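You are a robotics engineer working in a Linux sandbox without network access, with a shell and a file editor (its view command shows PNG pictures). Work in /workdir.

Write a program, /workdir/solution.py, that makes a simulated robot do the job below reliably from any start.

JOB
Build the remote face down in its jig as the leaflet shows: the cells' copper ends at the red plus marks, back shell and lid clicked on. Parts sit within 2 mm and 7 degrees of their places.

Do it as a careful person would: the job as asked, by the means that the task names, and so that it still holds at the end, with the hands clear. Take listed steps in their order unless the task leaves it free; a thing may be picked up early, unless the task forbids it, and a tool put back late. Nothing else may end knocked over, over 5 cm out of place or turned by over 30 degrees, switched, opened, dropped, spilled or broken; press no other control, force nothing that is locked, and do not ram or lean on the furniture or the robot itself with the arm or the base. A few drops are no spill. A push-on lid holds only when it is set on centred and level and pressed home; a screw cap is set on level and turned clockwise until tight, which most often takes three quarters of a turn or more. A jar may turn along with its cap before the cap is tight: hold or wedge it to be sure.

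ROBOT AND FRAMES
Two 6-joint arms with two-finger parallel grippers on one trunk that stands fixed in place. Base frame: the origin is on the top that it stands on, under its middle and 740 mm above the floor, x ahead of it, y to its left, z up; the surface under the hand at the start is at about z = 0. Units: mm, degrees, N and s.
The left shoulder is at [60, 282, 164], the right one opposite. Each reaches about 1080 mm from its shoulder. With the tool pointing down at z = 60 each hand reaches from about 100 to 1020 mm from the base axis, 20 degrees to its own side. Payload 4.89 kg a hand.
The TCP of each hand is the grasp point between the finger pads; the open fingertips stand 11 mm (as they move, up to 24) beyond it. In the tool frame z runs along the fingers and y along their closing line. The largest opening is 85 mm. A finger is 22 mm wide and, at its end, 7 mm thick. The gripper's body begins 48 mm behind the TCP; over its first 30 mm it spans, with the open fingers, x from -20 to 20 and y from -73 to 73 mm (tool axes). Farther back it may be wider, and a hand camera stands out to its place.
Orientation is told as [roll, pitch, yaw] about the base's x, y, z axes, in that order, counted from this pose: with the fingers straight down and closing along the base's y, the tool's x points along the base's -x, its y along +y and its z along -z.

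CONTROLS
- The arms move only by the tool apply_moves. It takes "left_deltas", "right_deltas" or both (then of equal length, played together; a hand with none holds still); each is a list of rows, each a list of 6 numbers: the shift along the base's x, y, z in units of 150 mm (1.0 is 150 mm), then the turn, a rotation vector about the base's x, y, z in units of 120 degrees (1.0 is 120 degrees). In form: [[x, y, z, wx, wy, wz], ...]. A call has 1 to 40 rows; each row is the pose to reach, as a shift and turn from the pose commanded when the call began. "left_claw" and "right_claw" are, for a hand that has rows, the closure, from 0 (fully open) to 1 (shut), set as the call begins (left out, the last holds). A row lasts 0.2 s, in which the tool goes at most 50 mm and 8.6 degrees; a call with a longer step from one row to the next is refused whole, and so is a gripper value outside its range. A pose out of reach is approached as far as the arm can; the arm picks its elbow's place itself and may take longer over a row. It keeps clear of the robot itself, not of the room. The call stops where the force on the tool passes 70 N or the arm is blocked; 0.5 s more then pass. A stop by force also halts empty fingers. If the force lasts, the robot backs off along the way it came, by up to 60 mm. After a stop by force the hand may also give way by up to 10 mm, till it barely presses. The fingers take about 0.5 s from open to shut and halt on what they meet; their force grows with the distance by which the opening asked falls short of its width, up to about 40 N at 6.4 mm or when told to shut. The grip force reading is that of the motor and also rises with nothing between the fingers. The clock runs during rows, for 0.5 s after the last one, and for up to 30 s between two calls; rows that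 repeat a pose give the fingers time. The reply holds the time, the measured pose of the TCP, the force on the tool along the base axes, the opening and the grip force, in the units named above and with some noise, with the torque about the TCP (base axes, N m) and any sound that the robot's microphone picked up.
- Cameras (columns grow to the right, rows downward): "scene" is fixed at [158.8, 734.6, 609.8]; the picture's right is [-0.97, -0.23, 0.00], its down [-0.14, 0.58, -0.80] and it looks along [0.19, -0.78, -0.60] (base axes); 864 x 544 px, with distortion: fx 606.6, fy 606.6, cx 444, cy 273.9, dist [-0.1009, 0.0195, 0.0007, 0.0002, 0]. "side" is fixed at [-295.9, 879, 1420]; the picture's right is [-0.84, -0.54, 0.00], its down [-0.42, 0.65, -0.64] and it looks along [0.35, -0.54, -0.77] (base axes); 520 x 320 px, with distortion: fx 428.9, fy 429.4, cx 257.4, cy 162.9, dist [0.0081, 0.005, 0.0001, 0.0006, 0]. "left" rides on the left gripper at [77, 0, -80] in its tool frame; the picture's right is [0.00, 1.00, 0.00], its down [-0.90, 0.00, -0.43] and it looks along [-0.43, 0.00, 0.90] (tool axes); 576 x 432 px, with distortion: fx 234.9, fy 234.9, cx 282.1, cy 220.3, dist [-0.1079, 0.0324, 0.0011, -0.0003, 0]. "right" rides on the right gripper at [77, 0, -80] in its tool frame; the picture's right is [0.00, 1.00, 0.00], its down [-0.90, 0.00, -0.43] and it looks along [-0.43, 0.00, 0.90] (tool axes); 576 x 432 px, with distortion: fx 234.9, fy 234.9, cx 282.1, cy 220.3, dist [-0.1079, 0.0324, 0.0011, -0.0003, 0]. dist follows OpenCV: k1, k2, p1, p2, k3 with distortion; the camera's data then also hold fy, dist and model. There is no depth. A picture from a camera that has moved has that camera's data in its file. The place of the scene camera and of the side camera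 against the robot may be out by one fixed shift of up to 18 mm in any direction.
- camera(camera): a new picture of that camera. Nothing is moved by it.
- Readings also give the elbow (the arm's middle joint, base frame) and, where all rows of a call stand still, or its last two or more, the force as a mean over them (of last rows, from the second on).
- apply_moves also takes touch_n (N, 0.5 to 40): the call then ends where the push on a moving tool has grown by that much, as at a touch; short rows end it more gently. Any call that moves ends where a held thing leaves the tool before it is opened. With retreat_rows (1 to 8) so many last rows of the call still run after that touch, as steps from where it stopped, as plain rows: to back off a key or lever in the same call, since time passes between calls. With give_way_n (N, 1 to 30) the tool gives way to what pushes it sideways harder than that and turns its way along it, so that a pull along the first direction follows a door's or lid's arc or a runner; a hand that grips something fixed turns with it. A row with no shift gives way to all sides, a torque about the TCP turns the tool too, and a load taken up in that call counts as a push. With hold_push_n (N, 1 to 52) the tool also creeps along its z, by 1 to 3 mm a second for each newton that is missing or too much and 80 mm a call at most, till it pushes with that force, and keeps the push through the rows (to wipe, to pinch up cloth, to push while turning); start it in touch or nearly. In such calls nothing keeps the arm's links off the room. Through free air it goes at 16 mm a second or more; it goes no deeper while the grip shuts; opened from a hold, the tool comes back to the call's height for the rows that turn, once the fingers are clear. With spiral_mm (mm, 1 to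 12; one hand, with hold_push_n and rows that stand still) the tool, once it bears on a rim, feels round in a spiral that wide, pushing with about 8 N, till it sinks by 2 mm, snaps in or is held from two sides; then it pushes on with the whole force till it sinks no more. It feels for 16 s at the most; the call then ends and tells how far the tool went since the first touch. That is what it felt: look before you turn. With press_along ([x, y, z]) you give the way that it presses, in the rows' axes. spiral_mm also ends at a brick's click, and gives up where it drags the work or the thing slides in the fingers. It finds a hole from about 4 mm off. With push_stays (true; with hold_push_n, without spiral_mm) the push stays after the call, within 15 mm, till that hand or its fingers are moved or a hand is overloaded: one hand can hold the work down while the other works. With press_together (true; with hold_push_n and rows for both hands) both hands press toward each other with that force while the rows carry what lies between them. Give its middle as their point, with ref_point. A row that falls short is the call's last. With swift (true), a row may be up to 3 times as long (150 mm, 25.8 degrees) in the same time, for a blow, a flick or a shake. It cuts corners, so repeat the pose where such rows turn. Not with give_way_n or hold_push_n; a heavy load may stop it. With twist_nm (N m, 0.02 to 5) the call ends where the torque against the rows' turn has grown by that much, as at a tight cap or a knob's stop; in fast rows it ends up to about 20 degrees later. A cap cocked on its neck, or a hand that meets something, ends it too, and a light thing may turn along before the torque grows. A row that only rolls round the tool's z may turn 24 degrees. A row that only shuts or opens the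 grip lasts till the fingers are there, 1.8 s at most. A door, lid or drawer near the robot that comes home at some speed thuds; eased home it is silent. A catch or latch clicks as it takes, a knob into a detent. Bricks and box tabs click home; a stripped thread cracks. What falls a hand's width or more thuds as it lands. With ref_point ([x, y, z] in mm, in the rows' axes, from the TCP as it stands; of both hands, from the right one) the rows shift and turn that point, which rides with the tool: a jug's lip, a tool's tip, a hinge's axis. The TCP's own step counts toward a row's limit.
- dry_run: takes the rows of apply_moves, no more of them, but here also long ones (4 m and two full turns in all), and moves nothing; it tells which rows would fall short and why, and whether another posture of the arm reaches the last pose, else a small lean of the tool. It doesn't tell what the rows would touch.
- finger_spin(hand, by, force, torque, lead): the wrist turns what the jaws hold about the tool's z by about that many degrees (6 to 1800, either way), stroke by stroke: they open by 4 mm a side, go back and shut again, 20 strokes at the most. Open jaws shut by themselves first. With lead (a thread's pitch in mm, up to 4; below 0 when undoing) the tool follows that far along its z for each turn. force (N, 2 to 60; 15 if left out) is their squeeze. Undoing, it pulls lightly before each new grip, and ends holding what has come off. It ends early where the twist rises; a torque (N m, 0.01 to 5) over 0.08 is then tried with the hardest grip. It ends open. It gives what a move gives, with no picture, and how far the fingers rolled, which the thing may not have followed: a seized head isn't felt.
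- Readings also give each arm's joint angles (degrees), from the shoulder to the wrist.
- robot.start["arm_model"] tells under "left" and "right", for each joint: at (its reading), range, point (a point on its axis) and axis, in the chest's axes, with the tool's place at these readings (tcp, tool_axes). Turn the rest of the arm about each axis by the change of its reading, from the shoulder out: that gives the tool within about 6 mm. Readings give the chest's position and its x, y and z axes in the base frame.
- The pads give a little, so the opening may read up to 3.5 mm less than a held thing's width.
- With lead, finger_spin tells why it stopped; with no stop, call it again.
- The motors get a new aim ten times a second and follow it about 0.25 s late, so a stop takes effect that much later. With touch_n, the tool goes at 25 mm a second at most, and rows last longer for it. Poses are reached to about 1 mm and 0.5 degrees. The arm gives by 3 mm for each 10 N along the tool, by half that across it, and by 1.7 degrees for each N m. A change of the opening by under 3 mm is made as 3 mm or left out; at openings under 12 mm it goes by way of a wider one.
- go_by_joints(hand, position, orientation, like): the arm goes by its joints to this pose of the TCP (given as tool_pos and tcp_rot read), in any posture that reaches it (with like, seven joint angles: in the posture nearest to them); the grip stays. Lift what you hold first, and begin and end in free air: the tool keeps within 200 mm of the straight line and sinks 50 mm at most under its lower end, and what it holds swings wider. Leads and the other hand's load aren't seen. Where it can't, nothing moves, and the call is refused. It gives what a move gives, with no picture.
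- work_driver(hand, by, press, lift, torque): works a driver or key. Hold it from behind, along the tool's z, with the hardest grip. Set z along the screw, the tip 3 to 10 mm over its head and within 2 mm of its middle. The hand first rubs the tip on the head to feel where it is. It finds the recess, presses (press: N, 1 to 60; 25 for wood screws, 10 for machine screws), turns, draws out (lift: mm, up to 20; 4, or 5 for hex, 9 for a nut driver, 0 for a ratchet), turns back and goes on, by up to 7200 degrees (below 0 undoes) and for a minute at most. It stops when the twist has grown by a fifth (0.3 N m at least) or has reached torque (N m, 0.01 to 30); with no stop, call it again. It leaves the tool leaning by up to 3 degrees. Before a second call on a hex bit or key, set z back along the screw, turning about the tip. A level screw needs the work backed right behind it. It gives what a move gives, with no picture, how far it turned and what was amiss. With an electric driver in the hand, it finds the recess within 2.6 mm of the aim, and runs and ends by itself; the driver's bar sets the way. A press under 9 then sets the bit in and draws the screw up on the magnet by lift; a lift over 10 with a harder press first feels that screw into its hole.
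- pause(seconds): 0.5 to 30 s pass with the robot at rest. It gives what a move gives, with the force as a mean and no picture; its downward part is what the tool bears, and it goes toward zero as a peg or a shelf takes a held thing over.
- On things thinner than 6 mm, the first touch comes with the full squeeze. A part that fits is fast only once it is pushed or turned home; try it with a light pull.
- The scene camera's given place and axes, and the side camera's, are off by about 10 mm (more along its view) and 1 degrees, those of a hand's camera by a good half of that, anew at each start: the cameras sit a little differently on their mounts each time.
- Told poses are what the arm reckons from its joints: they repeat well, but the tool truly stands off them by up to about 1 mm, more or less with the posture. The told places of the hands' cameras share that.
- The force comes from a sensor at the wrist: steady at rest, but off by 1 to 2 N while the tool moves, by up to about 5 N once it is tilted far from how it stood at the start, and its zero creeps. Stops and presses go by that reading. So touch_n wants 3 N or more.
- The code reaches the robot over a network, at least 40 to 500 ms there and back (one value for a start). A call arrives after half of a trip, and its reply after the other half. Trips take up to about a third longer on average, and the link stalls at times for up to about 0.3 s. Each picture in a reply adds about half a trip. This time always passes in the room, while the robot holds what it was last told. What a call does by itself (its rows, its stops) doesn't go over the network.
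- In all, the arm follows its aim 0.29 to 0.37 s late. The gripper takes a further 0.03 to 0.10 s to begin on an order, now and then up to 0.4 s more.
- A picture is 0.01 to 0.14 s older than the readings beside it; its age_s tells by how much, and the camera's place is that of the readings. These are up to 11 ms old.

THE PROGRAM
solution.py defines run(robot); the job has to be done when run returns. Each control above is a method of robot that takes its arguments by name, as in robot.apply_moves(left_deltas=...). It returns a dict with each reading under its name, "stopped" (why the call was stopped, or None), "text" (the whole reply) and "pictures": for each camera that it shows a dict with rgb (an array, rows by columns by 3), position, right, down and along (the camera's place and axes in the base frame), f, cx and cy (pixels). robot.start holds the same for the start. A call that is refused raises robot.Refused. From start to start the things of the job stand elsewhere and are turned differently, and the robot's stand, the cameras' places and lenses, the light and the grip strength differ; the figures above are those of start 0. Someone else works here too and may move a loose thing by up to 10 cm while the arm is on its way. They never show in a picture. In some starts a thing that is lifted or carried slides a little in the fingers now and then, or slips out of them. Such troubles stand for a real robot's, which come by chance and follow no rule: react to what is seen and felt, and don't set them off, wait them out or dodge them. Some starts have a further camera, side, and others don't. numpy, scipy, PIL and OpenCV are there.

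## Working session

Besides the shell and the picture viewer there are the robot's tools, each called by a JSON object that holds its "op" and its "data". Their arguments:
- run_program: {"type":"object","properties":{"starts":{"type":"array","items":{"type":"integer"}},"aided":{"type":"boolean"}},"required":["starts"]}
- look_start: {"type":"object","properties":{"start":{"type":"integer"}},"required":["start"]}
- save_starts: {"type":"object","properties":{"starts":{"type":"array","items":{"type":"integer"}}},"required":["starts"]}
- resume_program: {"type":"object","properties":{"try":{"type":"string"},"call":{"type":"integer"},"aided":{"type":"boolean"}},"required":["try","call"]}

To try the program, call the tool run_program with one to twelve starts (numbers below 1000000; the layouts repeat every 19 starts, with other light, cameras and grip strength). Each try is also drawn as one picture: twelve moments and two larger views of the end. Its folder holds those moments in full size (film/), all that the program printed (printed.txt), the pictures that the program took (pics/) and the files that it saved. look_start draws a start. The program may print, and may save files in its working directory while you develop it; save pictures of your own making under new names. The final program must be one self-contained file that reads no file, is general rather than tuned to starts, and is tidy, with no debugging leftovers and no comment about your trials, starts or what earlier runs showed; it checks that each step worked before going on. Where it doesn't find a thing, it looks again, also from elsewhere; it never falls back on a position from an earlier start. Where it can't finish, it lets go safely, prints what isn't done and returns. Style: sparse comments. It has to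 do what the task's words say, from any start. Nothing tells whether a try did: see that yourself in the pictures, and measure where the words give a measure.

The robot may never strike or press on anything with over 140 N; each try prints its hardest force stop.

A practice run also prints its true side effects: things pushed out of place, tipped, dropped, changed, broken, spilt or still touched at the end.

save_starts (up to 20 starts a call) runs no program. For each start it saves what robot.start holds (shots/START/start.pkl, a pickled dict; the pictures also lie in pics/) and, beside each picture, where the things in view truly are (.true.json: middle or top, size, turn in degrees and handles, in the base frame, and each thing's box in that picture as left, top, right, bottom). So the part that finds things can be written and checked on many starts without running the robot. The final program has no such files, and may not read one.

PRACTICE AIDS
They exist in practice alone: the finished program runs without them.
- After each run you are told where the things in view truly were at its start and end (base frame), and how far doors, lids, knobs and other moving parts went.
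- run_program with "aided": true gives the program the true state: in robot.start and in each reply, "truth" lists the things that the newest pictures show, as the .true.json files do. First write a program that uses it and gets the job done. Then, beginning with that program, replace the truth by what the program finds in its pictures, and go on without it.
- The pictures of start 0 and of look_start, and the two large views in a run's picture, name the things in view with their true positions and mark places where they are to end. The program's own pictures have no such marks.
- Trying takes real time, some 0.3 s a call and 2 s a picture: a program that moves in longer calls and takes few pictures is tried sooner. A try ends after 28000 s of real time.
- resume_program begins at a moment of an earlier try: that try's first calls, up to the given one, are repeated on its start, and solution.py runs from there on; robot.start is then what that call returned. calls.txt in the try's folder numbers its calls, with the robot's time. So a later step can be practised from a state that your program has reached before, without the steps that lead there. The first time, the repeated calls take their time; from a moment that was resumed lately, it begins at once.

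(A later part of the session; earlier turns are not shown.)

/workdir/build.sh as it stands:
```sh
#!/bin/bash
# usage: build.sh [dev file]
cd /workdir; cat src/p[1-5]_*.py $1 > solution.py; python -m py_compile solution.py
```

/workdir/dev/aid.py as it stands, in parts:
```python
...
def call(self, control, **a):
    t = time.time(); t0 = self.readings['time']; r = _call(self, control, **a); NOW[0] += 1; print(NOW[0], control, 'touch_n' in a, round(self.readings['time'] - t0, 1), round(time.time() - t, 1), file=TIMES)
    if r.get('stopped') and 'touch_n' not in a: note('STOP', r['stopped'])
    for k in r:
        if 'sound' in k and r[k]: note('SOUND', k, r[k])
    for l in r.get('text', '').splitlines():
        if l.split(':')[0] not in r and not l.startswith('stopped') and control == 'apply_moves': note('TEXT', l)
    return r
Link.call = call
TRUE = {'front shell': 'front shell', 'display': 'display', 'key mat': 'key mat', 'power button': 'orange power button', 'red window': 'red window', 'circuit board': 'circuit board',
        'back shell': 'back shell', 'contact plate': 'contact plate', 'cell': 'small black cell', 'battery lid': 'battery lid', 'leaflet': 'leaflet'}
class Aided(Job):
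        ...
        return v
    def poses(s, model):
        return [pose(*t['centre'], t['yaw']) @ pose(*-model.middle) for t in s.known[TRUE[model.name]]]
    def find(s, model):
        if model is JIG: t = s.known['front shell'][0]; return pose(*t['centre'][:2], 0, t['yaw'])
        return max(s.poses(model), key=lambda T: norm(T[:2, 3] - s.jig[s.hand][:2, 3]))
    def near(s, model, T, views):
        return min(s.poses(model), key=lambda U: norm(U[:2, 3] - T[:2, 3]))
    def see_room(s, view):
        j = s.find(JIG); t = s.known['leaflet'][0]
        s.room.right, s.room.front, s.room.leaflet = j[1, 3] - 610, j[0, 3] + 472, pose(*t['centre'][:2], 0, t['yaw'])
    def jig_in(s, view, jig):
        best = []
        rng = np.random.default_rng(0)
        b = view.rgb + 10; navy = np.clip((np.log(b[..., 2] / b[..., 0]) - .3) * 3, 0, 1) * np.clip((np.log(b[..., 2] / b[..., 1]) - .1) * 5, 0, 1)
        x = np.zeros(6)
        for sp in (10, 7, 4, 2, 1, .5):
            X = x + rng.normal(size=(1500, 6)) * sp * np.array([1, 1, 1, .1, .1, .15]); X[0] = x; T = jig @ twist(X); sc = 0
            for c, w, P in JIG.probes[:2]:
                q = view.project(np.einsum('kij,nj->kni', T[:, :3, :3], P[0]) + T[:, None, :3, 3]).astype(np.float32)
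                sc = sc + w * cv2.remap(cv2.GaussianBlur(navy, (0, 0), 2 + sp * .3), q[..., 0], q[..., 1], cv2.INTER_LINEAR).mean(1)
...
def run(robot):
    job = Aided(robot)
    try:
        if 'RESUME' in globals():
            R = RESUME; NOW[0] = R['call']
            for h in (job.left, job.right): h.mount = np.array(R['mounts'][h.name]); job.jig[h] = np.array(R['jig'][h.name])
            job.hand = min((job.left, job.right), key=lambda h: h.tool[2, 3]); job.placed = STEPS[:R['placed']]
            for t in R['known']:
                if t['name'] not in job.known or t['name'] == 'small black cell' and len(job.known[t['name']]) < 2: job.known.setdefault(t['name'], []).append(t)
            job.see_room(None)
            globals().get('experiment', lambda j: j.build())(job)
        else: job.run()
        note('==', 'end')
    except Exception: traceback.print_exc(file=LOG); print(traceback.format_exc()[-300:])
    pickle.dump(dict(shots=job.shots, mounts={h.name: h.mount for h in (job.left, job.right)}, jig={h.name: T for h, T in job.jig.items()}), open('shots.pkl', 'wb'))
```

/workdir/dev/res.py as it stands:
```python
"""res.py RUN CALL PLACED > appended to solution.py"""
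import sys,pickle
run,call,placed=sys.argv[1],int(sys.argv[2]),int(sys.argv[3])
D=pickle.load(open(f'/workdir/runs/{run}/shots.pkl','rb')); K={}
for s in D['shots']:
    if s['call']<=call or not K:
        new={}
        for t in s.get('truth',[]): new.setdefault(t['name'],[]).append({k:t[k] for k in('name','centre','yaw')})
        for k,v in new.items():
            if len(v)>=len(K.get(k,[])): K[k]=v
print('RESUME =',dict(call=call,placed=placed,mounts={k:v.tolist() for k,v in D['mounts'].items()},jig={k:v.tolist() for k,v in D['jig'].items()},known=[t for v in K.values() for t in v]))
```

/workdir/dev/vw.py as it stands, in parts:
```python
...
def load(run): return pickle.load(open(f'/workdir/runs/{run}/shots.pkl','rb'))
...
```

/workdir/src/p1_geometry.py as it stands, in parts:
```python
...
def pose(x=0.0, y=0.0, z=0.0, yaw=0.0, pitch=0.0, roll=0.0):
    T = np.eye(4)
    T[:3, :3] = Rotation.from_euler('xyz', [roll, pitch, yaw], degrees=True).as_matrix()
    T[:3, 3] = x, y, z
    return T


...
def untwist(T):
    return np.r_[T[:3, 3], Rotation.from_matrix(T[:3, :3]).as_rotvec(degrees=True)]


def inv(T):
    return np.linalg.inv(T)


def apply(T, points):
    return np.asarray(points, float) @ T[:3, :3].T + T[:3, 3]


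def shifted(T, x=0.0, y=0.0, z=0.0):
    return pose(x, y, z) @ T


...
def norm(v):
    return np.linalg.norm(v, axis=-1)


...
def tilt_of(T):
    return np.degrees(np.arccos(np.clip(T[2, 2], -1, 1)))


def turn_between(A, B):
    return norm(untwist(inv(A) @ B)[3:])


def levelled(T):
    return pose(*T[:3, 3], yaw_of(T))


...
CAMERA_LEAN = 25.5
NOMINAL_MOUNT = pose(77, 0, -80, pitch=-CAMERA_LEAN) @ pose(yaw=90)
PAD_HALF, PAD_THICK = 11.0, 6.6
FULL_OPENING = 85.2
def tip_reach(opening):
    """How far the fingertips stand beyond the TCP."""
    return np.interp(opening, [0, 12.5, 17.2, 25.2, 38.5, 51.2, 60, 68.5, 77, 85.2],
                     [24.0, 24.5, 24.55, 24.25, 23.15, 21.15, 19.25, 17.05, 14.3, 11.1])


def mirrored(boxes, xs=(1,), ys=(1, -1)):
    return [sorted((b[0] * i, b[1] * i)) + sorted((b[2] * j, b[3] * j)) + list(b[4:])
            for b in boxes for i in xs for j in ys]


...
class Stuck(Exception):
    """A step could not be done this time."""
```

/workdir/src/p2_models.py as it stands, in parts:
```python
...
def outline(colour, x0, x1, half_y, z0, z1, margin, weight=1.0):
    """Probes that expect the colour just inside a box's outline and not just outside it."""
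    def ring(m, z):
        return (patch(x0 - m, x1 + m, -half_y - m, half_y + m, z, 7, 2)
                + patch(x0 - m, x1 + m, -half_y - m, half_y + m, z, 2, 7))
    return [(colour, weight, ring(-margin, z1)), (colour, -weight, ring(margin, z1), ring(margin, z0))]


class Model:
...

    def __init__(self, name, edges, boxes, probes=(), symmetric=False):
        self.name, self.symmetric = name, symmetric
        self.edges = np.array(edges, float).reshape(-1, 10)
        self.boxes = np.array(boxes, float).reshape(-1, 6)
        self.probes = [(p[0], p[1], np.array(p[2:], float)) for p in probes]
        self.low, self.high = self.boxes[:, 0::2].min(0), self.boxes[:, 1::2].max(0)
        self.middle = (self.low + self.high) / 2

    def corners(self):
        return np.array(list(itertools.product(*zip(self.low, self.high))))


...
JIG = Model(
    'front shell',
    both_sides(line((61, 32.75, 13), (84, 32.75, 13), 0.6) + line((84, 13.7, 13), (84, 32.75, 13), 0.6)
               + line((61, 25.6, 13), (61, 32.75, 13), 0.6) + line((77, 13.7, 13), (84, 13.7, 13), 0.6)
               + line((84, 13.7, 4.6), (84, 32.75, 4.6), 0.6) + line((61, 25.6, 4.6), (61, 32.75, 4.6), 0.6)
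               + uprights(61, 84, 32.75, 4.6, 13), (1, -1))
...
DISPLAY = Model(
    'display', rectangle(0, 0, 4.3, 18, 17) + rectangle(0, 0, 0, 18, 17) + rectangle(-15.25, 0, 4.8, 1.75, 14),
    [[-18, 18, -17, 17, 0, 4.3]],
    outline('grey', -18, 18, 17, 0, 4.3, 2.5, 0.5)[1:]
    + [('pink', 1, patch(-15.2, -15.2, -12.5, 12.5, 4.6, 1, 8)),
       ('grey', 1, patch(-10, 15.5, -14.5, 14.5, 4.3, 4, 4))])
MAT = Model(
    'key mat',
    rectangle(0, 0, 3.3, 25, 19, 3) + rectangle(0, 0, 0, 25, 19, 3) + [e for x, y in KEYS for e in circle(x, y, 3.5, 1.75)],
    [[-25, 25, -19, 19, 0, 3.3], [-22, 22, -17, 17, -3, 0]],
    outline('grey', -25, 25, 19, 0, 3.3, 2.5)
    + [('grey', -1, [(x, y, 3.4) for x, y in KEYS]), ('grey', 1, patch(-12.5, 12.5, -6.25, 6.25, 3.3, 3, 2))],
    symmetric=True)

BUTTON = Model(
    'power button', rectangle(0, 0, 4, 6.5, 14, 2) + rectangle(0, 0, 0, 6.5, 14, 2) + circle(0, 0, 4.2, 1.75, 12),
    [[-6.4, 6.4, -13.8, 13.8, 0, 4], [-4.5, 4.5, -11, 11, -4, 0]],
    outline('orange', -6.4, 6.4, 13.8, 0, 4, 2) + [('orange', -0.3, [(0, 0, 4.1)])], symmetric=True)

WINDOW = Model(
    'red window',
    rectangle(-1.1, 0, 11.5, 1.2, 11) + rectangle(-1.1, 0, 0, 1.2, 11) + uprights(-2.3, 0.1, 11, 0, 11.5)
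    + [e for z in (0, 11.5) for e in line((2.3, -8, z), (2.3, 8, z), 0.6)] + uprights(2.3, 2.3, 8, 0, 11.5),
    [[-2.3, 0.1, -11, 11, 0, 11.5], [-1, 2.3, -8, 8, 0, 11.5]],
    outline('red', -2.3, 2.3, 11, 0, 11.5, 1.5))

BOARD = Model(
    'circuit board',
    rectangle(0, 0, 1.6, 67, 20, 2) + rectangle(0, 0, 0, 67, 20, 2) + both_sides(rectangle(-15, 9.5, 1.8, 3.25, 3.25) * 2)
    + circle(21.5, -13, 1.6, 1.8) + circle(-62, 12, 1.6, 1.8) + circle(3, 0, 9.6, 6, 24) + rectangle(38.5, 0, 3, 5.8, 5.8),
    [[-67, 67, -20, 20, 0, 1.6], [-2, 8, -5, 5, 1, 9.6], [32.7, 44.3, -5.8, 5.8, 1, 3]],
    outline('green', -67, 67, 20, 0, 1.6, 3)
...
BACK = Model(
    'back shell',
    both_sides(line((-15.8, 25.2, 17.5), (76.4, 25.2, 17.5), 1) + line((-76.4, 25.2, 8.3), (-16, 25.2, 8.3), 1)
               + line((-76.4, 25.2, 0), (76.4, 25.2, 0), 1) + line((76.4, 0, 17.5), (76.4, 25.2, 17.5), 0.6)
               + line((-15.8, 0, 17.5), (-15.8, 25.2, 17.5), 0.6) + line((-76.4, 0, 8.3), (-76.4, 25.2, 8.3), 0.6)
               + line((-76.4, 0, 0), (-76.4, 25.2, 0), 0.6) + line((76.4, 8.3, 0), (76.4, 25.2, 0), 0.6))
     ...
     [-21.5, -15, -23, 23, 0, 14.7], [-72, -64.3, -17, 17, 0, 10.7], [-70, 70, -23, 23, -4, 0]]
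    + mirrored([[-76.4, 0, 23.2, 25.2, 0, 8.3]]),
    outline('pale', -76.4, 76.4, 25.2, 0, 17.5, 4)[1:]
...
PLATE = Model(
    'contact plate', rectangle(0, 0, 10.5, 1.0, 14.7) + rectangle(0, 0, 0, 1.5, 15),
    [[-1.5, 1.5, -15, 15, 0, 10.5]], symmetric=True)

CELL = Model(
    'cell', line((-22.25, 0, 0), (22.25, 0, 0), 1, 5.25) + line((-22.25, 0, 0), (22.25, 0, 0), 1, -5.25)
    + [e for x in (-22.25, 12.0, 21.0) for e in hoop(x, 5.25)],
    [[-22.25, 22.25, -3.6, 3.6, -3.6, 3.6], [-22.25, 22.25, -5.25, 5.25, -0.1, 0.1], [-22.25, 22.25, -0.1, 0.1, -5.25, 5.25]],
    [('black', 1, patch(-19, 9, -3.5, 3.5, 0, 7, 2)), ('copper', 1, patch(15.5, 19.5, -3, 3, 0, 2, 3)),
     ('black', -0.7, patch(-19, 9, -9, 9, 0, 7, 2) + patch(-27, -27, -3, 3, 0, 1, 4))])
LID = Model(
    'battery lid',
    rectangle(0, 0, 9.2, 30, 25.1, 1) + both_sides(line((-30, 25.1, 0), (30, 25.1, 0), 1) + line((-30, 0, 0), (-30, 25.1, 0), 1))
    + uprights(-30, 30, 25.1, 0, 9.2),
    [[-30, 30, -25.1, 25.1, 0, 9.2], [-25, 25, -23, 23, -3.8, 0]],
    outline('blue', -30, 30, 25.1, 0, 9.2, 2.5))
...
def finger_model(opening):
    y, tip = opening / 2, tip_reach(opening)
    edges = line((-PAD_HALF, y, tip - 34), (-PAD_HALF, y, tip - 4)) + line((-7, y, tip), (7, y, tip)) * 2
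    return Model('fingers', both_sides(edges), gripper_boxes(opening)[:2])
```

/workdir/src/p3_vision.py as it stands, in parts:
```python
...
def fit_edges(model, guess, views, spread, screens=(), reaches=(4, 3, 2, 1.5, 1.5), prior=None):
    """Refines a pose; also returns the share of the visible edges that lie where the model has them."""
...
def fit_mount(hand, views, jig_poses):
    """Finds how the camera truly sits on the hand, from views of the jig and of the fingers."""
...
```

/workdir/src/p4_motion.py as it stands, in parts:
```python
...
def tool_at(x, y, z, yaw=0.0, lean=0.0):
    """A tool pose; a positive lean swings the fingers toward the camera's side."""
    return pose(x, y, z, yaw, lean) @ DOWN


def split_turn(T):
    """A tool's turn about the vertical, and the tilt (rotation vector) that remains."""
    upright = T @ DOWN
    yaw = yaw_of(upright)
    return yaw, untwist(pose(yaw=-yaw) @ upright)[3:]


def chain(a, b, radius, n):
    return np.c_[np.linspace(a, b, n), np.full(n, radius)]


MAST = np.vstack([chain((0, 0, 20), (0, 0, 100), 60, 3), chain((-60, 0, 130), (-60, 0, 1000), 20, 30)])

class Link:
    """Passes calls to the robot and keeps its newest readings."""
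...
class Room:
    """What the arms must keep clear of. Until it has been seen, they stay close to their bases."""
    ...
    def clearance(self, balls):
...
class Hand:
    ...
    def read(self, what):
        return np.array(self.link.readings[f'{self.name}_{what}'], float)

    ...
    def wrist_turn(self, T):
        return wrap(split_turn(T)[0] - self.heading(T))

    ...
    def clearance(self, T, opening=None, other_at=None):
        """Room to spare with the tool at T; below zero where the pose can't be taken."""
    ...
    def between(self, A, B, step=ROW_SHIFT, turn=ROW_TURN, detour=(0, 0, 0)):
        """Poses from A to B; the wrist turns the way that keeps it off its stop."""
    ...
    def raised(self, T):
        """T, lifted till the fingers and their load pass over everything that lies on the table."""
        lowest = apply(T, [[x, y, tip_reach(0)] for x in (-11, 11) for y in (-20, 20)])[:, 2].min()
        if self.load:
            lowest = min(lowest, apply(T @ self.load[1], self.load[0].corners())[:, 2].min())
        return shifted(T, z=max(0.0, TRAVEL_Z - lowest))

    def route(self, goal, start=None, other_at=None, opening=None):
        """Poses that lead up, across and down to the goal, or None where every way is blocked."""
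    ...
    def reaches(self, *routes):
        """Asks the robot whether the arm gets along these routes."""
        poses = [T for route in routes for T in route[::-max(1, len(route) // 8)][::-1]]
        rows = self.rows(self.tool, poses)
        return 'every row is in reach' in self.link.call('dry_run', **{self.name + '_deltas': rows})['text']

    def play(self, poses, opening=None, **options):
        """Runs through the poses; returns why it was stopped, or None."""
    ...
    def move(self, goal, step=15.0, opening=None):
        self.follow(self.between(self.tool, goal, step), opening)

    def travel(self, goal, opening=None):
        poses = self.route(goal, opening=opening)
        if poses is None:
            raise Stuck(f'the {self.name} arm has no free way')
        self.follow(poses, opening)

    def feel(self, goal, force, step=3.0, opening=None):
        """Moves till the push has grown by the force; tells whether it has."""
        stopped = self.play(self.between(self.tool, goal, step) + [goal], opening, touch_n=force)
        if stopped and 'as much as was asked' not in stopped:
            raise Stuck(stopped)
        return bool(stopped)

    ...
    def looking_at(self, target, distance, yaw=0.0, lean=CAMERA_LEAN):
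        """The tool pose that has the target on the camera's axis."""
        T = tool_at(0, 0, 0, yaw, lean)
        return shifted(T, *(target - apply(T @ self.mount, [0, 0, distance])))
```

View /workdir/tmp/a.png

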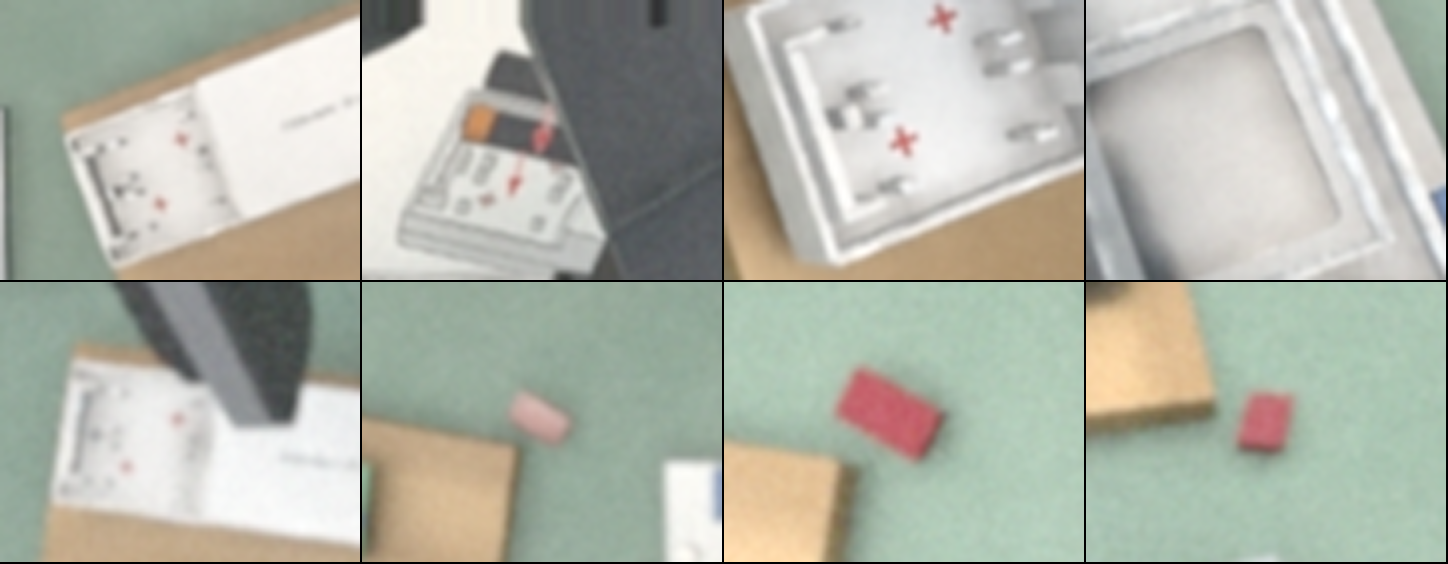

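```bash
cd /workdir && python - <<'E'
import re
p=open('src/p4_motion.py').read()
p=p.replace("MAST = np.vstack([chain((0, 0, 20), (0, 0, 100), 60, 3), chain((-60, 0, 130), (-60, 0, 1000), 20, 30)])",
"""def backed(T, distance):
    \"\"\"A tool pose drawn back along its own axis.\"\"\"
    return T @ pose(z=-distance)


MAST = np.vstack([chain((0, 0, 20), (0, 0, 100), 60, 3), chain((0, 0, 130), (0, 0, 700), -2, 30),
                  chain((-60, 0, 130), (-60, 0, 1000), 20, 30)])""")
open('src/p4_motion.py','w').write(p)
p=open('src/p2_models.py').read()
p=p.replace("""    + mirrored([[-76.4, 0, 23.2, 25.2, 0, 8.3]]),""","""    + mirrored([[-76.4, 0, 23.2, 25.2, 0, 8.3]] + [[x - 2.2, x + 2.2, y - 1, y + 1, 0, 10] for x in (-58, -30) for y in (2.9, 16.1)]),""")
open('src/p2_models.py','w').write(p)
E
cat > src/p5_task.py <<'E'


# ---------------------------------------------------------------- the job

def note(*words):
    pass


class Grip:
    """A tool pose in a part's frame, the part's width there, and how far under it the jaws are told to shut."""

    def __init__(self, tips, width, squeeze, cost=0.0, on_table=False):
        self.tool = backed(tips, tip_reach(width))
        self.width, self.squeeze, self.cost, self.on_table = width, squeeze, cost, on_table


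def top_grips(x, z, yaw, width, squeeze=7.0, sidestep=0.0):
    """Upright grips and, for places that the arm can't reach upright, leaning ones."""
    grips = []
    for flip, lean in itertools.product((0, 180), (0, 15, -15, 26, -26)):
        slope = np.tan(np.radians(lean))
        along = sidestep * np.sign(lean)
        rise = abs(slope) * (PAD_HALF - sidestep)
        tips = pose(x, 0, z, yaw + flip) @ tool_at(along, 0, rise, 0, lean)
        grips.append(Grip(tips, width, squeeze, 40 * abs(lean)))
    return grips


def end_grips(model):
    """Grips on the ends of a thin part that lies flat; they leave its upper half free."""
    return [Grip(pose(-up * model.high[0], 0, 4.5 - PAD_HALF, pitch=90 * up) @ tool_at(0, 0, 0, 90 - 90 * up),
                 2 * model.high[1], 4.0, on_table=True) for up in (1, -1)]


class Step:
    """A part's seat in the jig, its grips, the height at which it meets its guides, and whether it clicks."""

    def __init__(self, model, seat, grips, entry, press_x=0.0, clicks=False):
        self.model, self.seat, self.grips = model, seat, grips
        self.entry, self.press_x, self.clicks = entry, press_x, clicks


CELL_GRIPS = top_grips(0, -1.7, 0, 10.5, sidestep=8)
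STEPS = [
    Step(DISPLAY, pose(45, 0, 11), top_grips(0, 0.0, 0, 34, 4), 3.0),
    Step(BUTTON, pose(9, 0, 11), top_grips(-4, -0.6, 0, 28, 4), 4.0, -4),
    Step(MAT, pose(-31.2, 0, 11), top_grips(0, -1.0, 0, 38, 4), 3.0),
    Step(WINDOW, pose(74, 0, 11), top_grips(0, 6.0, 90, 4.6) + end_grips(WINDOW), 5.0),
    Step(BOARD, pose(-1, 0, 16.1), top_grips(3, 3.2, 0, 12), 3.9, 3),
    Step(BACK, pose(0, 0, 16), top_grips(5, 5.0, 0, 50.4), 6.5, 5, clicks=True),
    Step(PLATE, pose(-68.05, 0, 21), top_grips(0, 6.2, 90, 3) + end_grips(PLATE), 5.7),
    Step(CELL, pose(-44, 9.5, 26.25), CELL_GRIPS, 9.5),
    Step(CELL, pose(-44, -9.5, 26.25, 180), CELL_GRIPS, 9.5),
    Step(LID, pose(-46.4, 0, 24.3), top_grips(0, 3.0, 0, 50.2), 4.0, clicks=True),
]
NUDGES = [(0, 0), (0.8, 0), (-0.8, 0), (0, 0.8), (0, -0.8)]
ATTEMPTS = 6


class Job:
    def __init__(self, robot):
        self.link = Link(robot)
        self.room = Room()
        self.left, self.right = (Hand(self.link, self.room, name) for name in ('left', 'right'))
        self.left.other, self.right.other = self.right, self.left
        self.hand = None
        self.grip = None
        self.jig = {}
        self.placed = []
        self.views = []

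    def use(self, hand):
        if hand is not self.hand:
            hand.other.travel(hand.other.rest, FULL_OPENING)
            self.hand = hand

    def look(self, tag):
        return self.hand.look()

    def work(self):
        """The jig and the parts in it, each with its pose in the jig."""
        return [(JIG, pose())] + [(step.model, step.seat) for step in self.placed]

    # ---- getting to know the bench

    def survey(self):
        for hand in (self.left, self.right):
            hand.move(shifted(hand.tool, z=max(0.0, 340 - hand.tool[2, 3])), 40)
            hand.move(tool_at(380, 250 * hand.side, 340), 40)
        for hand in (self.right, self.left):
            self.use(hand)
            hand.travel(hand.looking_at(np.array([320, 260 * hand.side, 0]), 350))
            self.views.append(self.look('high'))
            self.see_room(self.views[-1])
            self.calibrate(self.find(JIG))
            self.sweep()

    def calibrate(self, jig):
        hand, views = self.hand, []
        for yaw, lean, distance in ((0, CAMERA_LEAN, 175), (70 * hand.side, 0, 165), (-70 * hand.side, 0, 165)):
            hand.travel(hand.looking_at(jig[:3, 3], distance, yaw, lean))
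            views.append(self.look('calib'))
        self.jig[hand], quality = fit_mount(hand, views, [self.jig_in(view, jig) for view in views])
        note('calib', hand.name, self.jig[hand], quality, untwist(inv(NOMINAL_MOUNT) @ hand.mount))

    def sweep(self):
        hand = self.hand
        for y in (0, 200, 390):
            hand.travel(hand.looking_at(np.array([330, y * hand.side, 0]), 230, -90 * hand.side), FULL_OPENING)
            self.views.append(self.look('low'))

    # ---- taking a part

    def meeting_pose(self, hand):
        return tool_at(360, 20 * hand.side, 150, -90 * hand.side, -45)

    def choose(self, step, T, hands):
        """Picks a hand and a grip; returns the grip and the part's pose, renamed if it is alike both ways round."""
        options = []
        for hand, grip, same in itertools.product(hands, step.grips, step.model.symmetries):
            U = T @ same
            take, seat = U @ grip.tool, self.jig[hand] @ step.seat
            if take[2, 2] > -0.6:
                continue
            put = self.meeting_pose(hand) if grip.on_table else seat @ grip.tool
            room = min(hand.clearance(shifted(V, z=z), grip.width + 14, None if hand.other.load else hand.other.rest)
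                       for V in (take, put) for z in (0, 40))
            cost = (grip.cost + 200 * (hand is not self.hand) + 20 * max(0, 15 - room) + 2 * turn_between(U, seat)
                    + abs(hand.wrist_turn(take)) + abs(hand.wrist_turn(put)))
            if room > 0:
                options.append((cost, len(options), hand, grip, U, take, put))
        for _, _, hand, grip, U, take, put in sorted(options)[:8]:
            self.use(hand)
            routes = [hand.route(take, opening=grip.width + 14), hand.route(put, take, opening=grip.width)]
            if all(routes) and hand.reaches(*routes):
                return grip, U
        raise Stuck('no hand reaches it')

    def examine(self, step, T):
        """Looks at the part from two sides and ends with the open fingers over it."""
        model, views = step.model, []
        for _ in range(6):
            grip, T = self.choose(step, T, (self.left, self.right))
            hand, take = self.hand, T @ grip.tool
            views = [view for view in views if view.hand is hand]
            if views:
                hand.travel(shifted(take, z=self.headroom(model, T, grip) + 9), grip.width + 16)
            else:
                yaw = split_turn(take)[0]
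                asides = [hand.raised(tool_at(*take[:3, 3], yaw + turn)) for turn in (70, -70, 40, -40)]
                hand.travel(next((U for U in asides if hand.clearance(U, FULL_OPENING) > 3), hand.raised(take)), FULL_OPENING)
            views.append(self.look('hover' if views else 'aside'))
            before, (T, views) = T, self.locate(model, T, views)
            note('part', T, len(views))
            if len(views) > 1 and norm(T[:3, 3] - before[:3, 3]) < 5 and turn_between(T, before) < 12:
                return grip, T
        raise Stuck('it does not stay in one place')

    @staticmethod
    def headroom(model, T, grip):
        """How far the fingertips are under the part's top when they hold it."""
        tips = apply(T @ grip.tool, [[x, y * grip.width / 2, tip_reach(grip.width)] for x in (-11, 11) for y in (-1, 1)])
        return apply(T, model.corners())[:, 2].max() - tips[:, 2].min()

    def pick(self, step, T):
        grip, T = self.examine(step, T)
        hand, model = self.hand, step.model
        if tilt_of(T) < 3 or model is CELL and abs(T[2, 0]) < 0.1:
            T = levelled(T)
        take = T @ grip.tool
        if grip.on_table:
            take = tool_at(*take[:3, 3] - [0, 0, 2], split_turn(take)[0])
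        hand.move(backed(take, self.headroom(model, T, grip) + 3))
        if hand.feel(take, 5, opening=grip.width + 6):
            note('touched on the way down', hand.tool[2, 3] - take[2, 3])
        self.close_on(model, T, grip)
        hand.move(hand.raised(hand.tool), 8)
        self.watch_load(self.look('lifted'))

    def close_on(self, model, T, grip):
        hand = self.hand
        hand.grip(max(0.0, grip.width - grip.squeeze))
        note('grip', untwist(inv(T @ grip.tool) @ hand.tool), hand.opening, hand.read('finger_force'), hand.read('ft_force'))
        self.grip = grip
        if not self.holding():
            raise Stuck('the fingers did not get it')
        hand.load = model, inv(hand.tool) @ T

    def holding(self):
        return abs(self.hand.opening - self.grip.width) < 1.6

    def watch_load(self, view):
        model, held = self.hand.load
        if not self.holding():
            raise Stuck('it slipped out of the fingers')
        T, quality = self.follow_load(model, held, view)
        self.hand.load = model, inv(view.tool) @ T
        note('held', untwist(inv(held) @ self.hand.load[1]), quality, self.hand.opening)

    def follow_load(self, model, held, view):
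        to_part = abs(held[:3, :3].T)
        spread = np.r_[to_part @ [1, 0.5, 0.5], to_part @ [0.7, 2, 1.5]]
        return fit_edges(model, view.tool @ held, [view], spread)

    def hand_over(self, step):
        """The other hand takes the part by its top."""
        giver, taker, model = self.hand, self.hand.other, step.model
        giver.travel(self.meeting_pose(giver))
        self.watch_load(self.look('offered'))
        T = self.jig[taker] @ inv(self.jig[giver]) @ giver.tool @ giver.load[1]
        grip = max((g for g in step.grips if not g.cost and not g.on_table), key=lambda g: -(T @ g.tool)[0, 0])
        self.hand, views = taker, []
        taker.travel(backed(T @ grip.tool, 110), grip.width + 16)
        for distance, roll in ((40, 45), (16, 0)):
            taker.move(backed(T @ grip.tool, distance) @ pose(yaw=roll * taker.side))
            views.append(self.look('taking'))
        fingers = finger_model(giver.opening), self.jig[taker] @ inv(self.jig[giver]) @ giver.tool
        before = T
        T, quality = fit_edges(model, T, views, [1.5, 1.5, 1.5, 2, 2, 2], [fingers])
        note('offered', untwist(inv(before) @ T), quality)
        taker.move(backed(T @ grip.tool, 9))
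        if taker.feel(T @ grip.tool, 5, opening=grip.width + 6):
            note('touched', untwist(inv(T @ grip.tool) @ taker.tool))
        self.close_on(model, T, grip)
        giver.grip(giver.opening + 8)
        giver.load = None
        taker.move(backed(taker.tool, 40), 8)
        giver.move(backed(giver.tool, 80))
        giver.travel(giver.rest, FULL_OPENING)
        self.watch_load(self.look('lifted'))

    # ---- putting it in

    def see_jig(self, views):
        hand = self.hand
        screens = [(model, self.jig[hand] @ at) for model, at in self.work()]
        if hand.load:
            screens.append((hand.load[0], hand.tool @ hand.load[1]))
        model, at = next((item for item in self.work() if item[0] is BACK), (JIG, pose()))
        T, quality = fit_edges(model, self.jig[hand] @ at, views, [0.7, 0.7, 0.3, 0.1, 0.1, 0.3],
                               [s for s in screens if s[0] is not model], (3, 2, 1.5))
        note('jig', untwist(inv(self.jig[hand]) @ T @ inv(at)), quality)
        return T @ inv(at)

    def release_height(self, step):
        """How far over its seat the part has to be let go for the fingers to clear the work."""
        width, tip = self.grip.width, tip_reach(self.grip.width)
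        soles = [(x, side * (width / 2 + y), tip - rise) for side in (1, -1)
                 for half, thick, rise in ((PAD_HALF, PAD_THICK, 0), (8, 13.5, 4.5))
                 for x in np.linspace(-half, half, 12) for y in np.arange(0.5, thick + 2, 1.0)]
        height = 0.0
        for model, at in self.work():
            p, b = apply(inv(at) @ step.seat @ inv(self.hand.load[1]), soles)[:, None], model.boxes
            over = ((p[..., :2] > b[:, [0, 2]] - 0.4) & (p[..., :2] < b[:, [1, 3]] + 0.4)).all(2)
            height = max(height, (over * (b[:, 5] - p[..., 2])).max())
        return height

    def put(self, step):
        hand = self.hand

        def tool(jig, height, x=0.0, y=0.0):
            return jig @ shifted(step.seat, x, y, height) @ inv(hand.load[1])
        hand.travel(tool(self.jig[hand], max(step.entry, self.release_height(step)) + 7))
        view = self.look('over')
        self.watch_load(view)
        jig = self.see_jig([view])
        let_go = self.release_height(step)
        for x, y in NUDGES:
            hand.move(tool(jig, max(step.entry, let_go) + 2.5, x, y))
            touched = hand.feel(tool(jig, let_go - 0.7 * (let_go == 0), x, y), 10, 1.5)
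            height = (inv(jig @ step.seat) @ hand.tool @ hand.load[1])[2, 3]
            note('down', touched, let_go, untwist(inv(jig @ step.seat) @ hand.tool @ hand.load[1]), hand.read('ft_force'))
            if not touched or height < max(let_go + 1.5, step.entry - 2):
                break
        else:
            raise Stuck('it does not go in')
        hand.grip(self.grip.width + 3.5)
        hand.load = None
        hand.move(shifted(hand.tool, z=12), 5)
        return jig

    def press(self, step, jig):
        hand, model = self.hand, step.model
        top = apply(jig @ step.seat, [step.press_x, 0, model.high[2]])
        yaw = split_turn(hand.tool)[0]

        def fingertips(height):
            return tool_at(*top + [0, 0, tip_reach(0) + height], yaw)
        hand.move(fingertips(12), opening=0)
        for force in (8, 20, 30, 40)[:4 if step.clicks else 1]:
            touched = hand.feel(fingertips(-2 - 0.4 * force), force, 2)
            note('press', force, touched, hand.tool[2, 3] - tip_reach(0) - top[2], hand.read('ft_force'))
            hand.move(fingertips(4))
        hand.move(fingertips(12))
        self.inspect(step, 'pressed')

    def inspect(self, step, tag):
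        hand = self.hand
        hand.move(hand.raised(hand.tool), opening=FULL_OPENING)
        view = self.look(tag)
        screens = [(model, self.jig[hand] @ at) for model, at in self.work()]
        T, quality = fit_edges(step.model, self.jig[hand] @ step.seat, [view], [1, 1, 1, 2, 2, 2], screens)
        note(tag, untwist(inv(self.jig[hand] @ step.seat) @ T), quality)

    def back_off(self):
        hand = self.hand
        if not (hand.load and self.holding()):
            hand.load = None
            hand.grip(min(FULL_OPENING, hand.opening + 4))
        hand.play(hand.between(hand.tool, hand.raised(hand.tool), 8))

    def assemble(self, step):
        for _ in range(ATTEMPTS):
            try:
                if not self.hand.load:
                    self.pick(step, self.find(step.model))
                if self.grip.on_table:
                    self.hand_over(step)
                self.press(step, self.put(step))
                return
            except Stuck as trouble:
                print(f'{step.model.name}: {trouble}')
                note('TROUBLE', trouble)
                self.back_off()
                self.look('trouble')
        raise Stuck('it could not be put in')

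    def build(self):
        for step in STEPS[len(self.placed):]:
            note('==', step.model.name)
            self.assemble(step)
            self.placed.append(step)
        self.hand.travel(self.hand.rest)

    def run(self):
        self.survey()
        self.build()


def run(robot):
    Job(robot).run()
E
python - <<'E'
p=open('/workdir/src/p2_models.py').read()
p=p.replace("""    def __init__(self, name, edges, boxes, probes=(), symmetric=False):
        self.name, self.symmetric = name, symmetric
""","""    def __init__(self, name, edges, boxes, probes=(), alike=()):
        self.name = name
""")
p=p.replace("""        self.middle = (self.low + self.high) / 2
""","""        self.middle = (self.low + self.high) / 2
        self.symmetries = [pose()] + [pose(*self.middle, **{axis: 180}) @ pose(*-self.middle) for axis in alike]
""")
p=p.replace("""    symmetric=True)

BUTTON""","""    alike=['yaw'])

BUTTON""").replace("[(0, 0, 4.1)])], symmetric=True)","[(0, 0, 4.1)])], alike=['yaw'])")
p=p.replace("[[-1.5, 1.5, -15, 15, 0, 10.5]], symmetric=True)","[[-1.5, 1.5, -15, 15, 0, 10.5]], alike=['yaw', 'pitch', 'roll'])")
p=p.replace("outline('red', -2.3, 2.3, 11, 0, 11.5, 1.5))","outline('red', -2.3, 2.3, 11, 0, 11.5, 1.5), alike=['roll'])")
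open('/workdir/src/p2_models.py','w').write(p)
p=open('/workdir/dev/aid.py').read()
p=p.replace("""    for k in r:
        if 'sound' in k and r[k]: note('SOUND', k, r[k])
    for l in r.get('text', '').splitlines():
        if l.split(':')[0] not in r and not l.startswith('stopped') and control == 'apply_moves': note('TEXT', l)
""","""    for k in r:
        if k not in self.robot.start and k not in ('stopped', 'text', 'pictures', 'truth') and control == 'apply_moves': note('KEY', k, r[k])
    for l in r.get('text', '').splitlines():
        if l.split(':')[0] not in self.robot.start and not l.startswith('stopped') and control == 'apply_moves' or 'click' in l or 'thud' in l: note('TEXT', l[:300])
    if control == 'dry_run' and 'every row' not in r['text']: note('DRY', r['text'][:200])
""")
a=p.index("    def poses(s, model):"); b=p.index("    def see_room")
p=p[:a]+"""    def poses(s, model):
        out = []
        for t in s.known[TRUE[model.name]]:
            if t['tilt'] > 60 and model in (WINDOW, PLATE): out += [pose(*t['centre'], t['yaw'] + a, p) @ pose(*-model.middle) for a in range(0, 180, 15) for p in (90, -90)]
            else: out.append(pose(*t['centre'], t['yaw']) @ pose(*-model.middle))
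        return out
    def find(s, model):
        if model is JIG: t = s.known['front shell'][0]; return pose(*t['centre'][:2], 0, t['yaw'])
        P = [T for T in s.poses(model) if not any(st.model is model and norm((s.jig[s.hand] @ st.seat)[:3, 3] - T[:3, 3]) < 5 for st in s.placed)]
        return P[0]
    def locate(s, model, T, views):
        P = s.poses(model); c = lambda U: apply(U, model.middle)
        d = [norm(c(U) - c(T)) for U in P]; P = [U for U, e in zip(P, d) if e < min(d) + 1]
        if min(d) > 8: note('MOVED', min(d)); views = views[-1:]
        if len(views) > 1: P = [T]
        F = [fit_edges(model, U, views, [3, 3, 2, 5, 5, 5], reaches=(6, 4, 3, 2, 1.5, 1.5)) for U in P]
        U, q = max(F, key=lambda f: f[1]); note('fit', q)
        return min((U @ S for S in model.symmetries), key=lambda V: turn_between(V, T)), views
"""+p[b:]
p=p.replace("for k in('name','centre','yaw')","for k in('name','centre','yaw','tilt')")
p=p.replace("        else: job.run()","        else: globals().get('experiment', lambda j: j.run())(job)")
open('/workdir/dev/aid.py','w').write(p)
p=open('/workdir/dev/res.py').read().replace("'yaw')","'yaw','tilt')"); open('/workdir/dev/res.py','w').write(p)
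E
cat > dev/x3.py <<'E'


def experiment(job):
    job.survey()
    for step in (STEPS[3], STEPS[5], STEPS[9]):
        note('==', step.model.name); job.assemble(step); job.placed.append(step)
E
./build.sh "dev/aid.py dev/x3.py"
cat > dev/t9.py <<'E'
from dv import *
exec(open('../src/p5_task.py').read())
for g in end_grips(WINDOW): print(g.tool)
for g in CELL_GRIPS[:5]: print(apply(g.tool,[[x,0,tip_reach(10.5)] for x in(-11,11)]).round(1).tolist(), g.tool[:3,2])
st=pickle.load(open(f'../shots/9/start.pkl','rb'))
class R: start=st
job=Job(R); job.hand=job.left
for s in STEPS:
    out=[]
    for g in s.grips[:5]:
        job.grip=g; job.hand.load=(s.model,inv(g.tool)); out.append(round(job.release_height(s),1))
    print(s.model.name,out); job.placed.append(s)
job.hand.load=None
job.room.leaflet=pose(521,0,0,-90)
for h in (job.left,job.right):
    M=job.meeting_pose(h); print(h.clearance(M,22,h.other.rest), [round(h.clearance(h.looking_at(np.array([330, y * h.side, 0]), 230, -90 * h.side),85,h.other.rest)) for y in (0,200,390)])
    T=M@inv(end_grips(WINDOW)[0].tool)
    for g in STEPS[3].grips[0:10:5]: print((T@g.tool)[:3].round(2).tolist(), h.other.clearance(T@g.tool,20,M))
E
cd dev && python t9.py
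```

```text
[[-0.    0.   -1.   22.07]
 [ 0.    1.    0.    0.  ]
 [ 1.    0.   -0.   -6.5 ]
 [ 0.    0.    0.    1.  ]]
[[  0.    -0.     1.   -22.07]
 [ -0.    -1.     0.    -0.  ]
 [  1.    -0.    -0.    -6.5 ]
 [  0.     0.     0.     1.  ]]
[[11.0, 0.0, -1.7], [-11.0, 0.0, -1.7]] [ 0.  0. -1.]
[[18.6, 0.0, -3.7], [-2.6, 0.0, 2.0]] [-0.26  0.   -0.97]
[[2.6, 0.0, 2.0], [-18.6, 0.0, -3.7]] [ 0.26  0.   -0.97]
[[17.9, 0.0, -5.1], [-1.9, 0.0, 4.6]] [-0.44  0.   -0.9 ]
[[1.9, 0.0, 4.6], [-17.9, 0.0, -5.1]] [ 0.44  0.   -0.9 ]
display [np.float64(5.0), np.float64(4.9), np.float64(4.9), np.float64(4.5), np.float64(4.5)]
power button [np.float64(1.1), np.float64(0.5), np.float64(0.5), np.float64(0.1), np.float64(0.1)]
key mat [np.float64(6.0), np.float64(5.9), np.float64(5.9), np.float64(5.5), np.float64(5.5)]
red window [0.0, 0.0, 0.0, 0.0, 0.0]
circuit board [0.0, 0.0, 0.0, 0.0, 0.0]
back shell [0.0, 0.0, 0.0, 0.0, 0.0]
contact plate [0.0, 0.0, 0.0, 0.0, 0.0]
cell [0.0, np.float64(2.5), np.float64(2.5), np.float64(3.9), np.float64(3.9)]
cell [np.float64(2.4), np.float64(3.9), np.float64(3.9), np.float64(5.2), np.float64(5.2)]
battery lid [0.0, 0.0, 0.0, 0.0, 0.0]
80.6162041549005 [77, 77, 89]
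[[-1.0, 0.0, 0.0, 360.0], [-0.0, -0.71, -0.71, 30.33], [-0.0, -0.71, 0.71, 108.45]] -129.66519286897886
[[1.0, -0.0, 0.0, 360.0], [0.0, 0.71, -0.71, 30.33], [0.0, 0.71, 0.71, 108.45]] -129.66519286897886
63.0 [63, 63, 63]
[[1.0, -0.0, 0.0, 360.0], [0.0, 0.71, 0.71, -30.33], [-0.0, -0.71, 0.71, 108.45]] -129.66519286897886
[[-1.0, 0.0, 0.0, 360.0], [0.0, -0.71, 0.71, -30.33], [0.0, 0.71, 0.71, 108.45]] -129.66519286897886
```

```bash
cd /workdir && sed -i 's/tool_at(0, 0, 0, 90 - 90 \* up)/tool_at(0, 0, 0, 90 + 90 * up)/' src/p5_task.py && cd dev && python t9.py | tail -6 && cd .. && ./build.sh "dev/aid.py dev/x3.py"
```

```text
80.6162041549005 [77, 77, 89]
[[1.0, -0.0, -0.0, 360.0], [0.0, -0.71, 0.71, -21.55], [-0.0, -0.71, -0.71, 160.33]] 34.60863056041289
[[-1.0, 0.0, -0.0, 360.0], [-0.0, 0.71, 0.71, -21.55], [0.0, 0.71, -0.71, 160.33]] 34.60863056041289
63.0 [63, 63, 63]
[[-1.0, 0.0, 0.0, 360.0], [0.0, 0.71, -0.71, 21.55], [-0.0, -0.71, -0.71, 160.33]] 34.60863056041289
[[1.0, -0.0, -0.0, 360.0], [-0.0, -0.71, -0.71, 21.55], [0.0, 0.71, -0.71, 160.33]] 34.60863056041289
```

{"op": "run_program", "data": {"starts": [9,12], "aided": true}}

```text
start 9: the program ran to its end; ended at 254 s after 144 calls; force stops 0; side effects: w remote window is still touched; picture: runs/013_start9/film.png
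truly, at the start (base frame, mm): display middle [220.0, 239.0, 19.0], turned -101.0 degrees; key mat middle [234.0, 315.0, 20.0], turned -101.0 degrees; orange power button middle [246.0, 378.0, 21.0], turned -101.0 degrees; red window middle [305.0, 402.0, 2.0], turned -59.0 degrees; circuit board middle [299.0, 257.0, 22.0], turned -101.0 degrees; contact plate middle [263.0, 117.0, 5.0], turned 86.0 degrees; small black cell middle [246.0, -318.0, 19.0], turned -69.0 degrees; small black cell middle [276.0, -397.0, 19.0], turned -69.0 degrees; back shell middle [308.0, -268.0, 19.0], turned -69.0 degrees; battery lid middle [504.0, -424.0, 6.0], turned -22.0 degrees; leaflet middle [563.0, -90.0, 133.0], turned -88.0 degrees; front shell middle [278.0, -45.0, 14.0], turned -90.0 degrees; right parts board middle [287.0, -324.0, 14.0], turned -69.0 degrees; left parts board middle [262.0, 274.0, 9.0], turned -101.0 degrees
truly, at the end (base frame, mm): display middle [219.0, 239.0, 19.0], turned -101.0 degrees; key mat middle [234.0, 314.0, 20.0], turned -101.0 degrees; orange power button middle [246.0, 378.0, 21.0], turned -101.0 degrees; red window middle [273.0, -119.0, 53.0], turned 92.0 degrees; circuit board middle [299.0, 257.0, 22.0], turned -101.0 degrees; contact plate middle [263.0, 117.0, 5.0], turned 86.0 degrees; small black cell middle [246.0, -318.0, 19.0], turned -69.0 degrees; small black cell middle [276.0, -397.0, 19.0], turned -69.0 degrees; back shell middle [308.0, -268.0, 19.0], turned -69.0 degrees; battery lid middle [504.0, -424.0, 6.0], turned -22.0 degrees; front shell middle [278.0, -45.0, 14.0], turned -90.0 degrees; right parts board middle [287.0, -324.0, 14.0], turned -69.0 degrees; leaflet middle [563.0, -90.0, 133.0], turned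 -88.0 degrees; left parts board middle [262.0, 273.0, 9.0], turned -101.0 degrees
red window: the fingers did not get it
red window: no hand reaches it
red window: the fingers did not get it
red window: the fingers did not get it
red window: it does not go in
red window: it does not go in
ile "solution.py", line 1111, in experiment
    note('==', step.model.name); job.assemble(step); job.placed.append(step)
                                 ~~~~~~~~~~~~^^^^^^
  File "solution.py", line 998, in assemble
    raise Stuck('it could not be put in')
<run_path>.Stuck: it could not be put in

start 12: the program ran to its end; ended at 132 s after 106 calls; force stops 0; side effects: none; picture: runs/013_start12/film.png
truly, at the start (base frame, mm): display middle [223.0, 167.0, 19.0], turned -100.0 degrees; key mat middle [236.0, 243.0, 20.0], turned -100.0 degrees; orange power button middle [247.0, 307.0, 21.0], turned -100.0 degrees; red window middle [328.0, 59.0, 2.0], turned 93.0 degrees; circuit board middle [303.0, 186.0, 22.0], turned -100.0 degrees; contact plate middle [168.0, -270.0, 5.0], turned -42.0 degrees; small black cell middle [326.0, -323.0, 19.0], turned -98.0 degrees; small black cell middle [313.0, -407.0, 19.0], turned -98.0 degrees; back shell middle [404.0, -309.0, 19.0], turned -98.0 degrees; battery lid middle [380.0, -579.0, 6.0], turned 104.0 degrees; leaflet middle [596.0, -42.0, 133.0], turned -95.0 degrees; right parts board middle [358.0, -348.0, 14.0], turned -98.0 degrees; left parts board middle [265.0, 202.0, 9.0], turned -100.0 degrees; front shell middle [278.0, -95.0, 14.0], turned -90.0 degrees
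truly, at the end (base frame, mm): display middle [223.0, 167.0, 19.0], turned -100.0 degrees; key mat middle [236.0, 243.0, 20.0], turned -100.0 degrees; orange power button middle [247.0, 307.0, 21.0], turned -100.0 degrees; red window middle [328.0, 59.0, 2.0], turned 93.0 degrees; circuit board middle [303.0, 186.0, 22.0], turned -100.0 degrees; small black cell middle [326.0, -323.0, 19.0], turned -98.0 degrees; small black cell middle [313.0, -407.0, 19.0], turned -98.0 degrees; back shell middle [404.0, -309.0, 19.0], turned -98.0 degrees; battery lid middle [380.0, -579.0, 6.0], turned 104.0 degrees; left parts board middle [265.0, 202.0, 9.0], turned -100.0 degrees; front shell middle [278.0, -95.0, 14.0], turned -90.0 degrees; leaflet middle [596.0, -42.0, 133.0], turned -95.0 degrees; right parts board middle [358.0, -348.0, 14.0], turned -98.0 degrees
red window: the fingers did not get it
red window: the fingers did not get it
red window: the fingers did not get it
red window: the fingers did not get it
red window: the fingers did not get it
red window: the fingers did not get it
ile "solution.py", line 1111, in experiment
    note('==', step.model.name); job.assemble(step); job.placed.append(step)
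                                 ~~~~~~~~~~~~^^^^^^
  File "solution.py", line 998, in assemble
    raise Stuck('it could not be put in')
<run_path>.Stuck: it could not be put in
```

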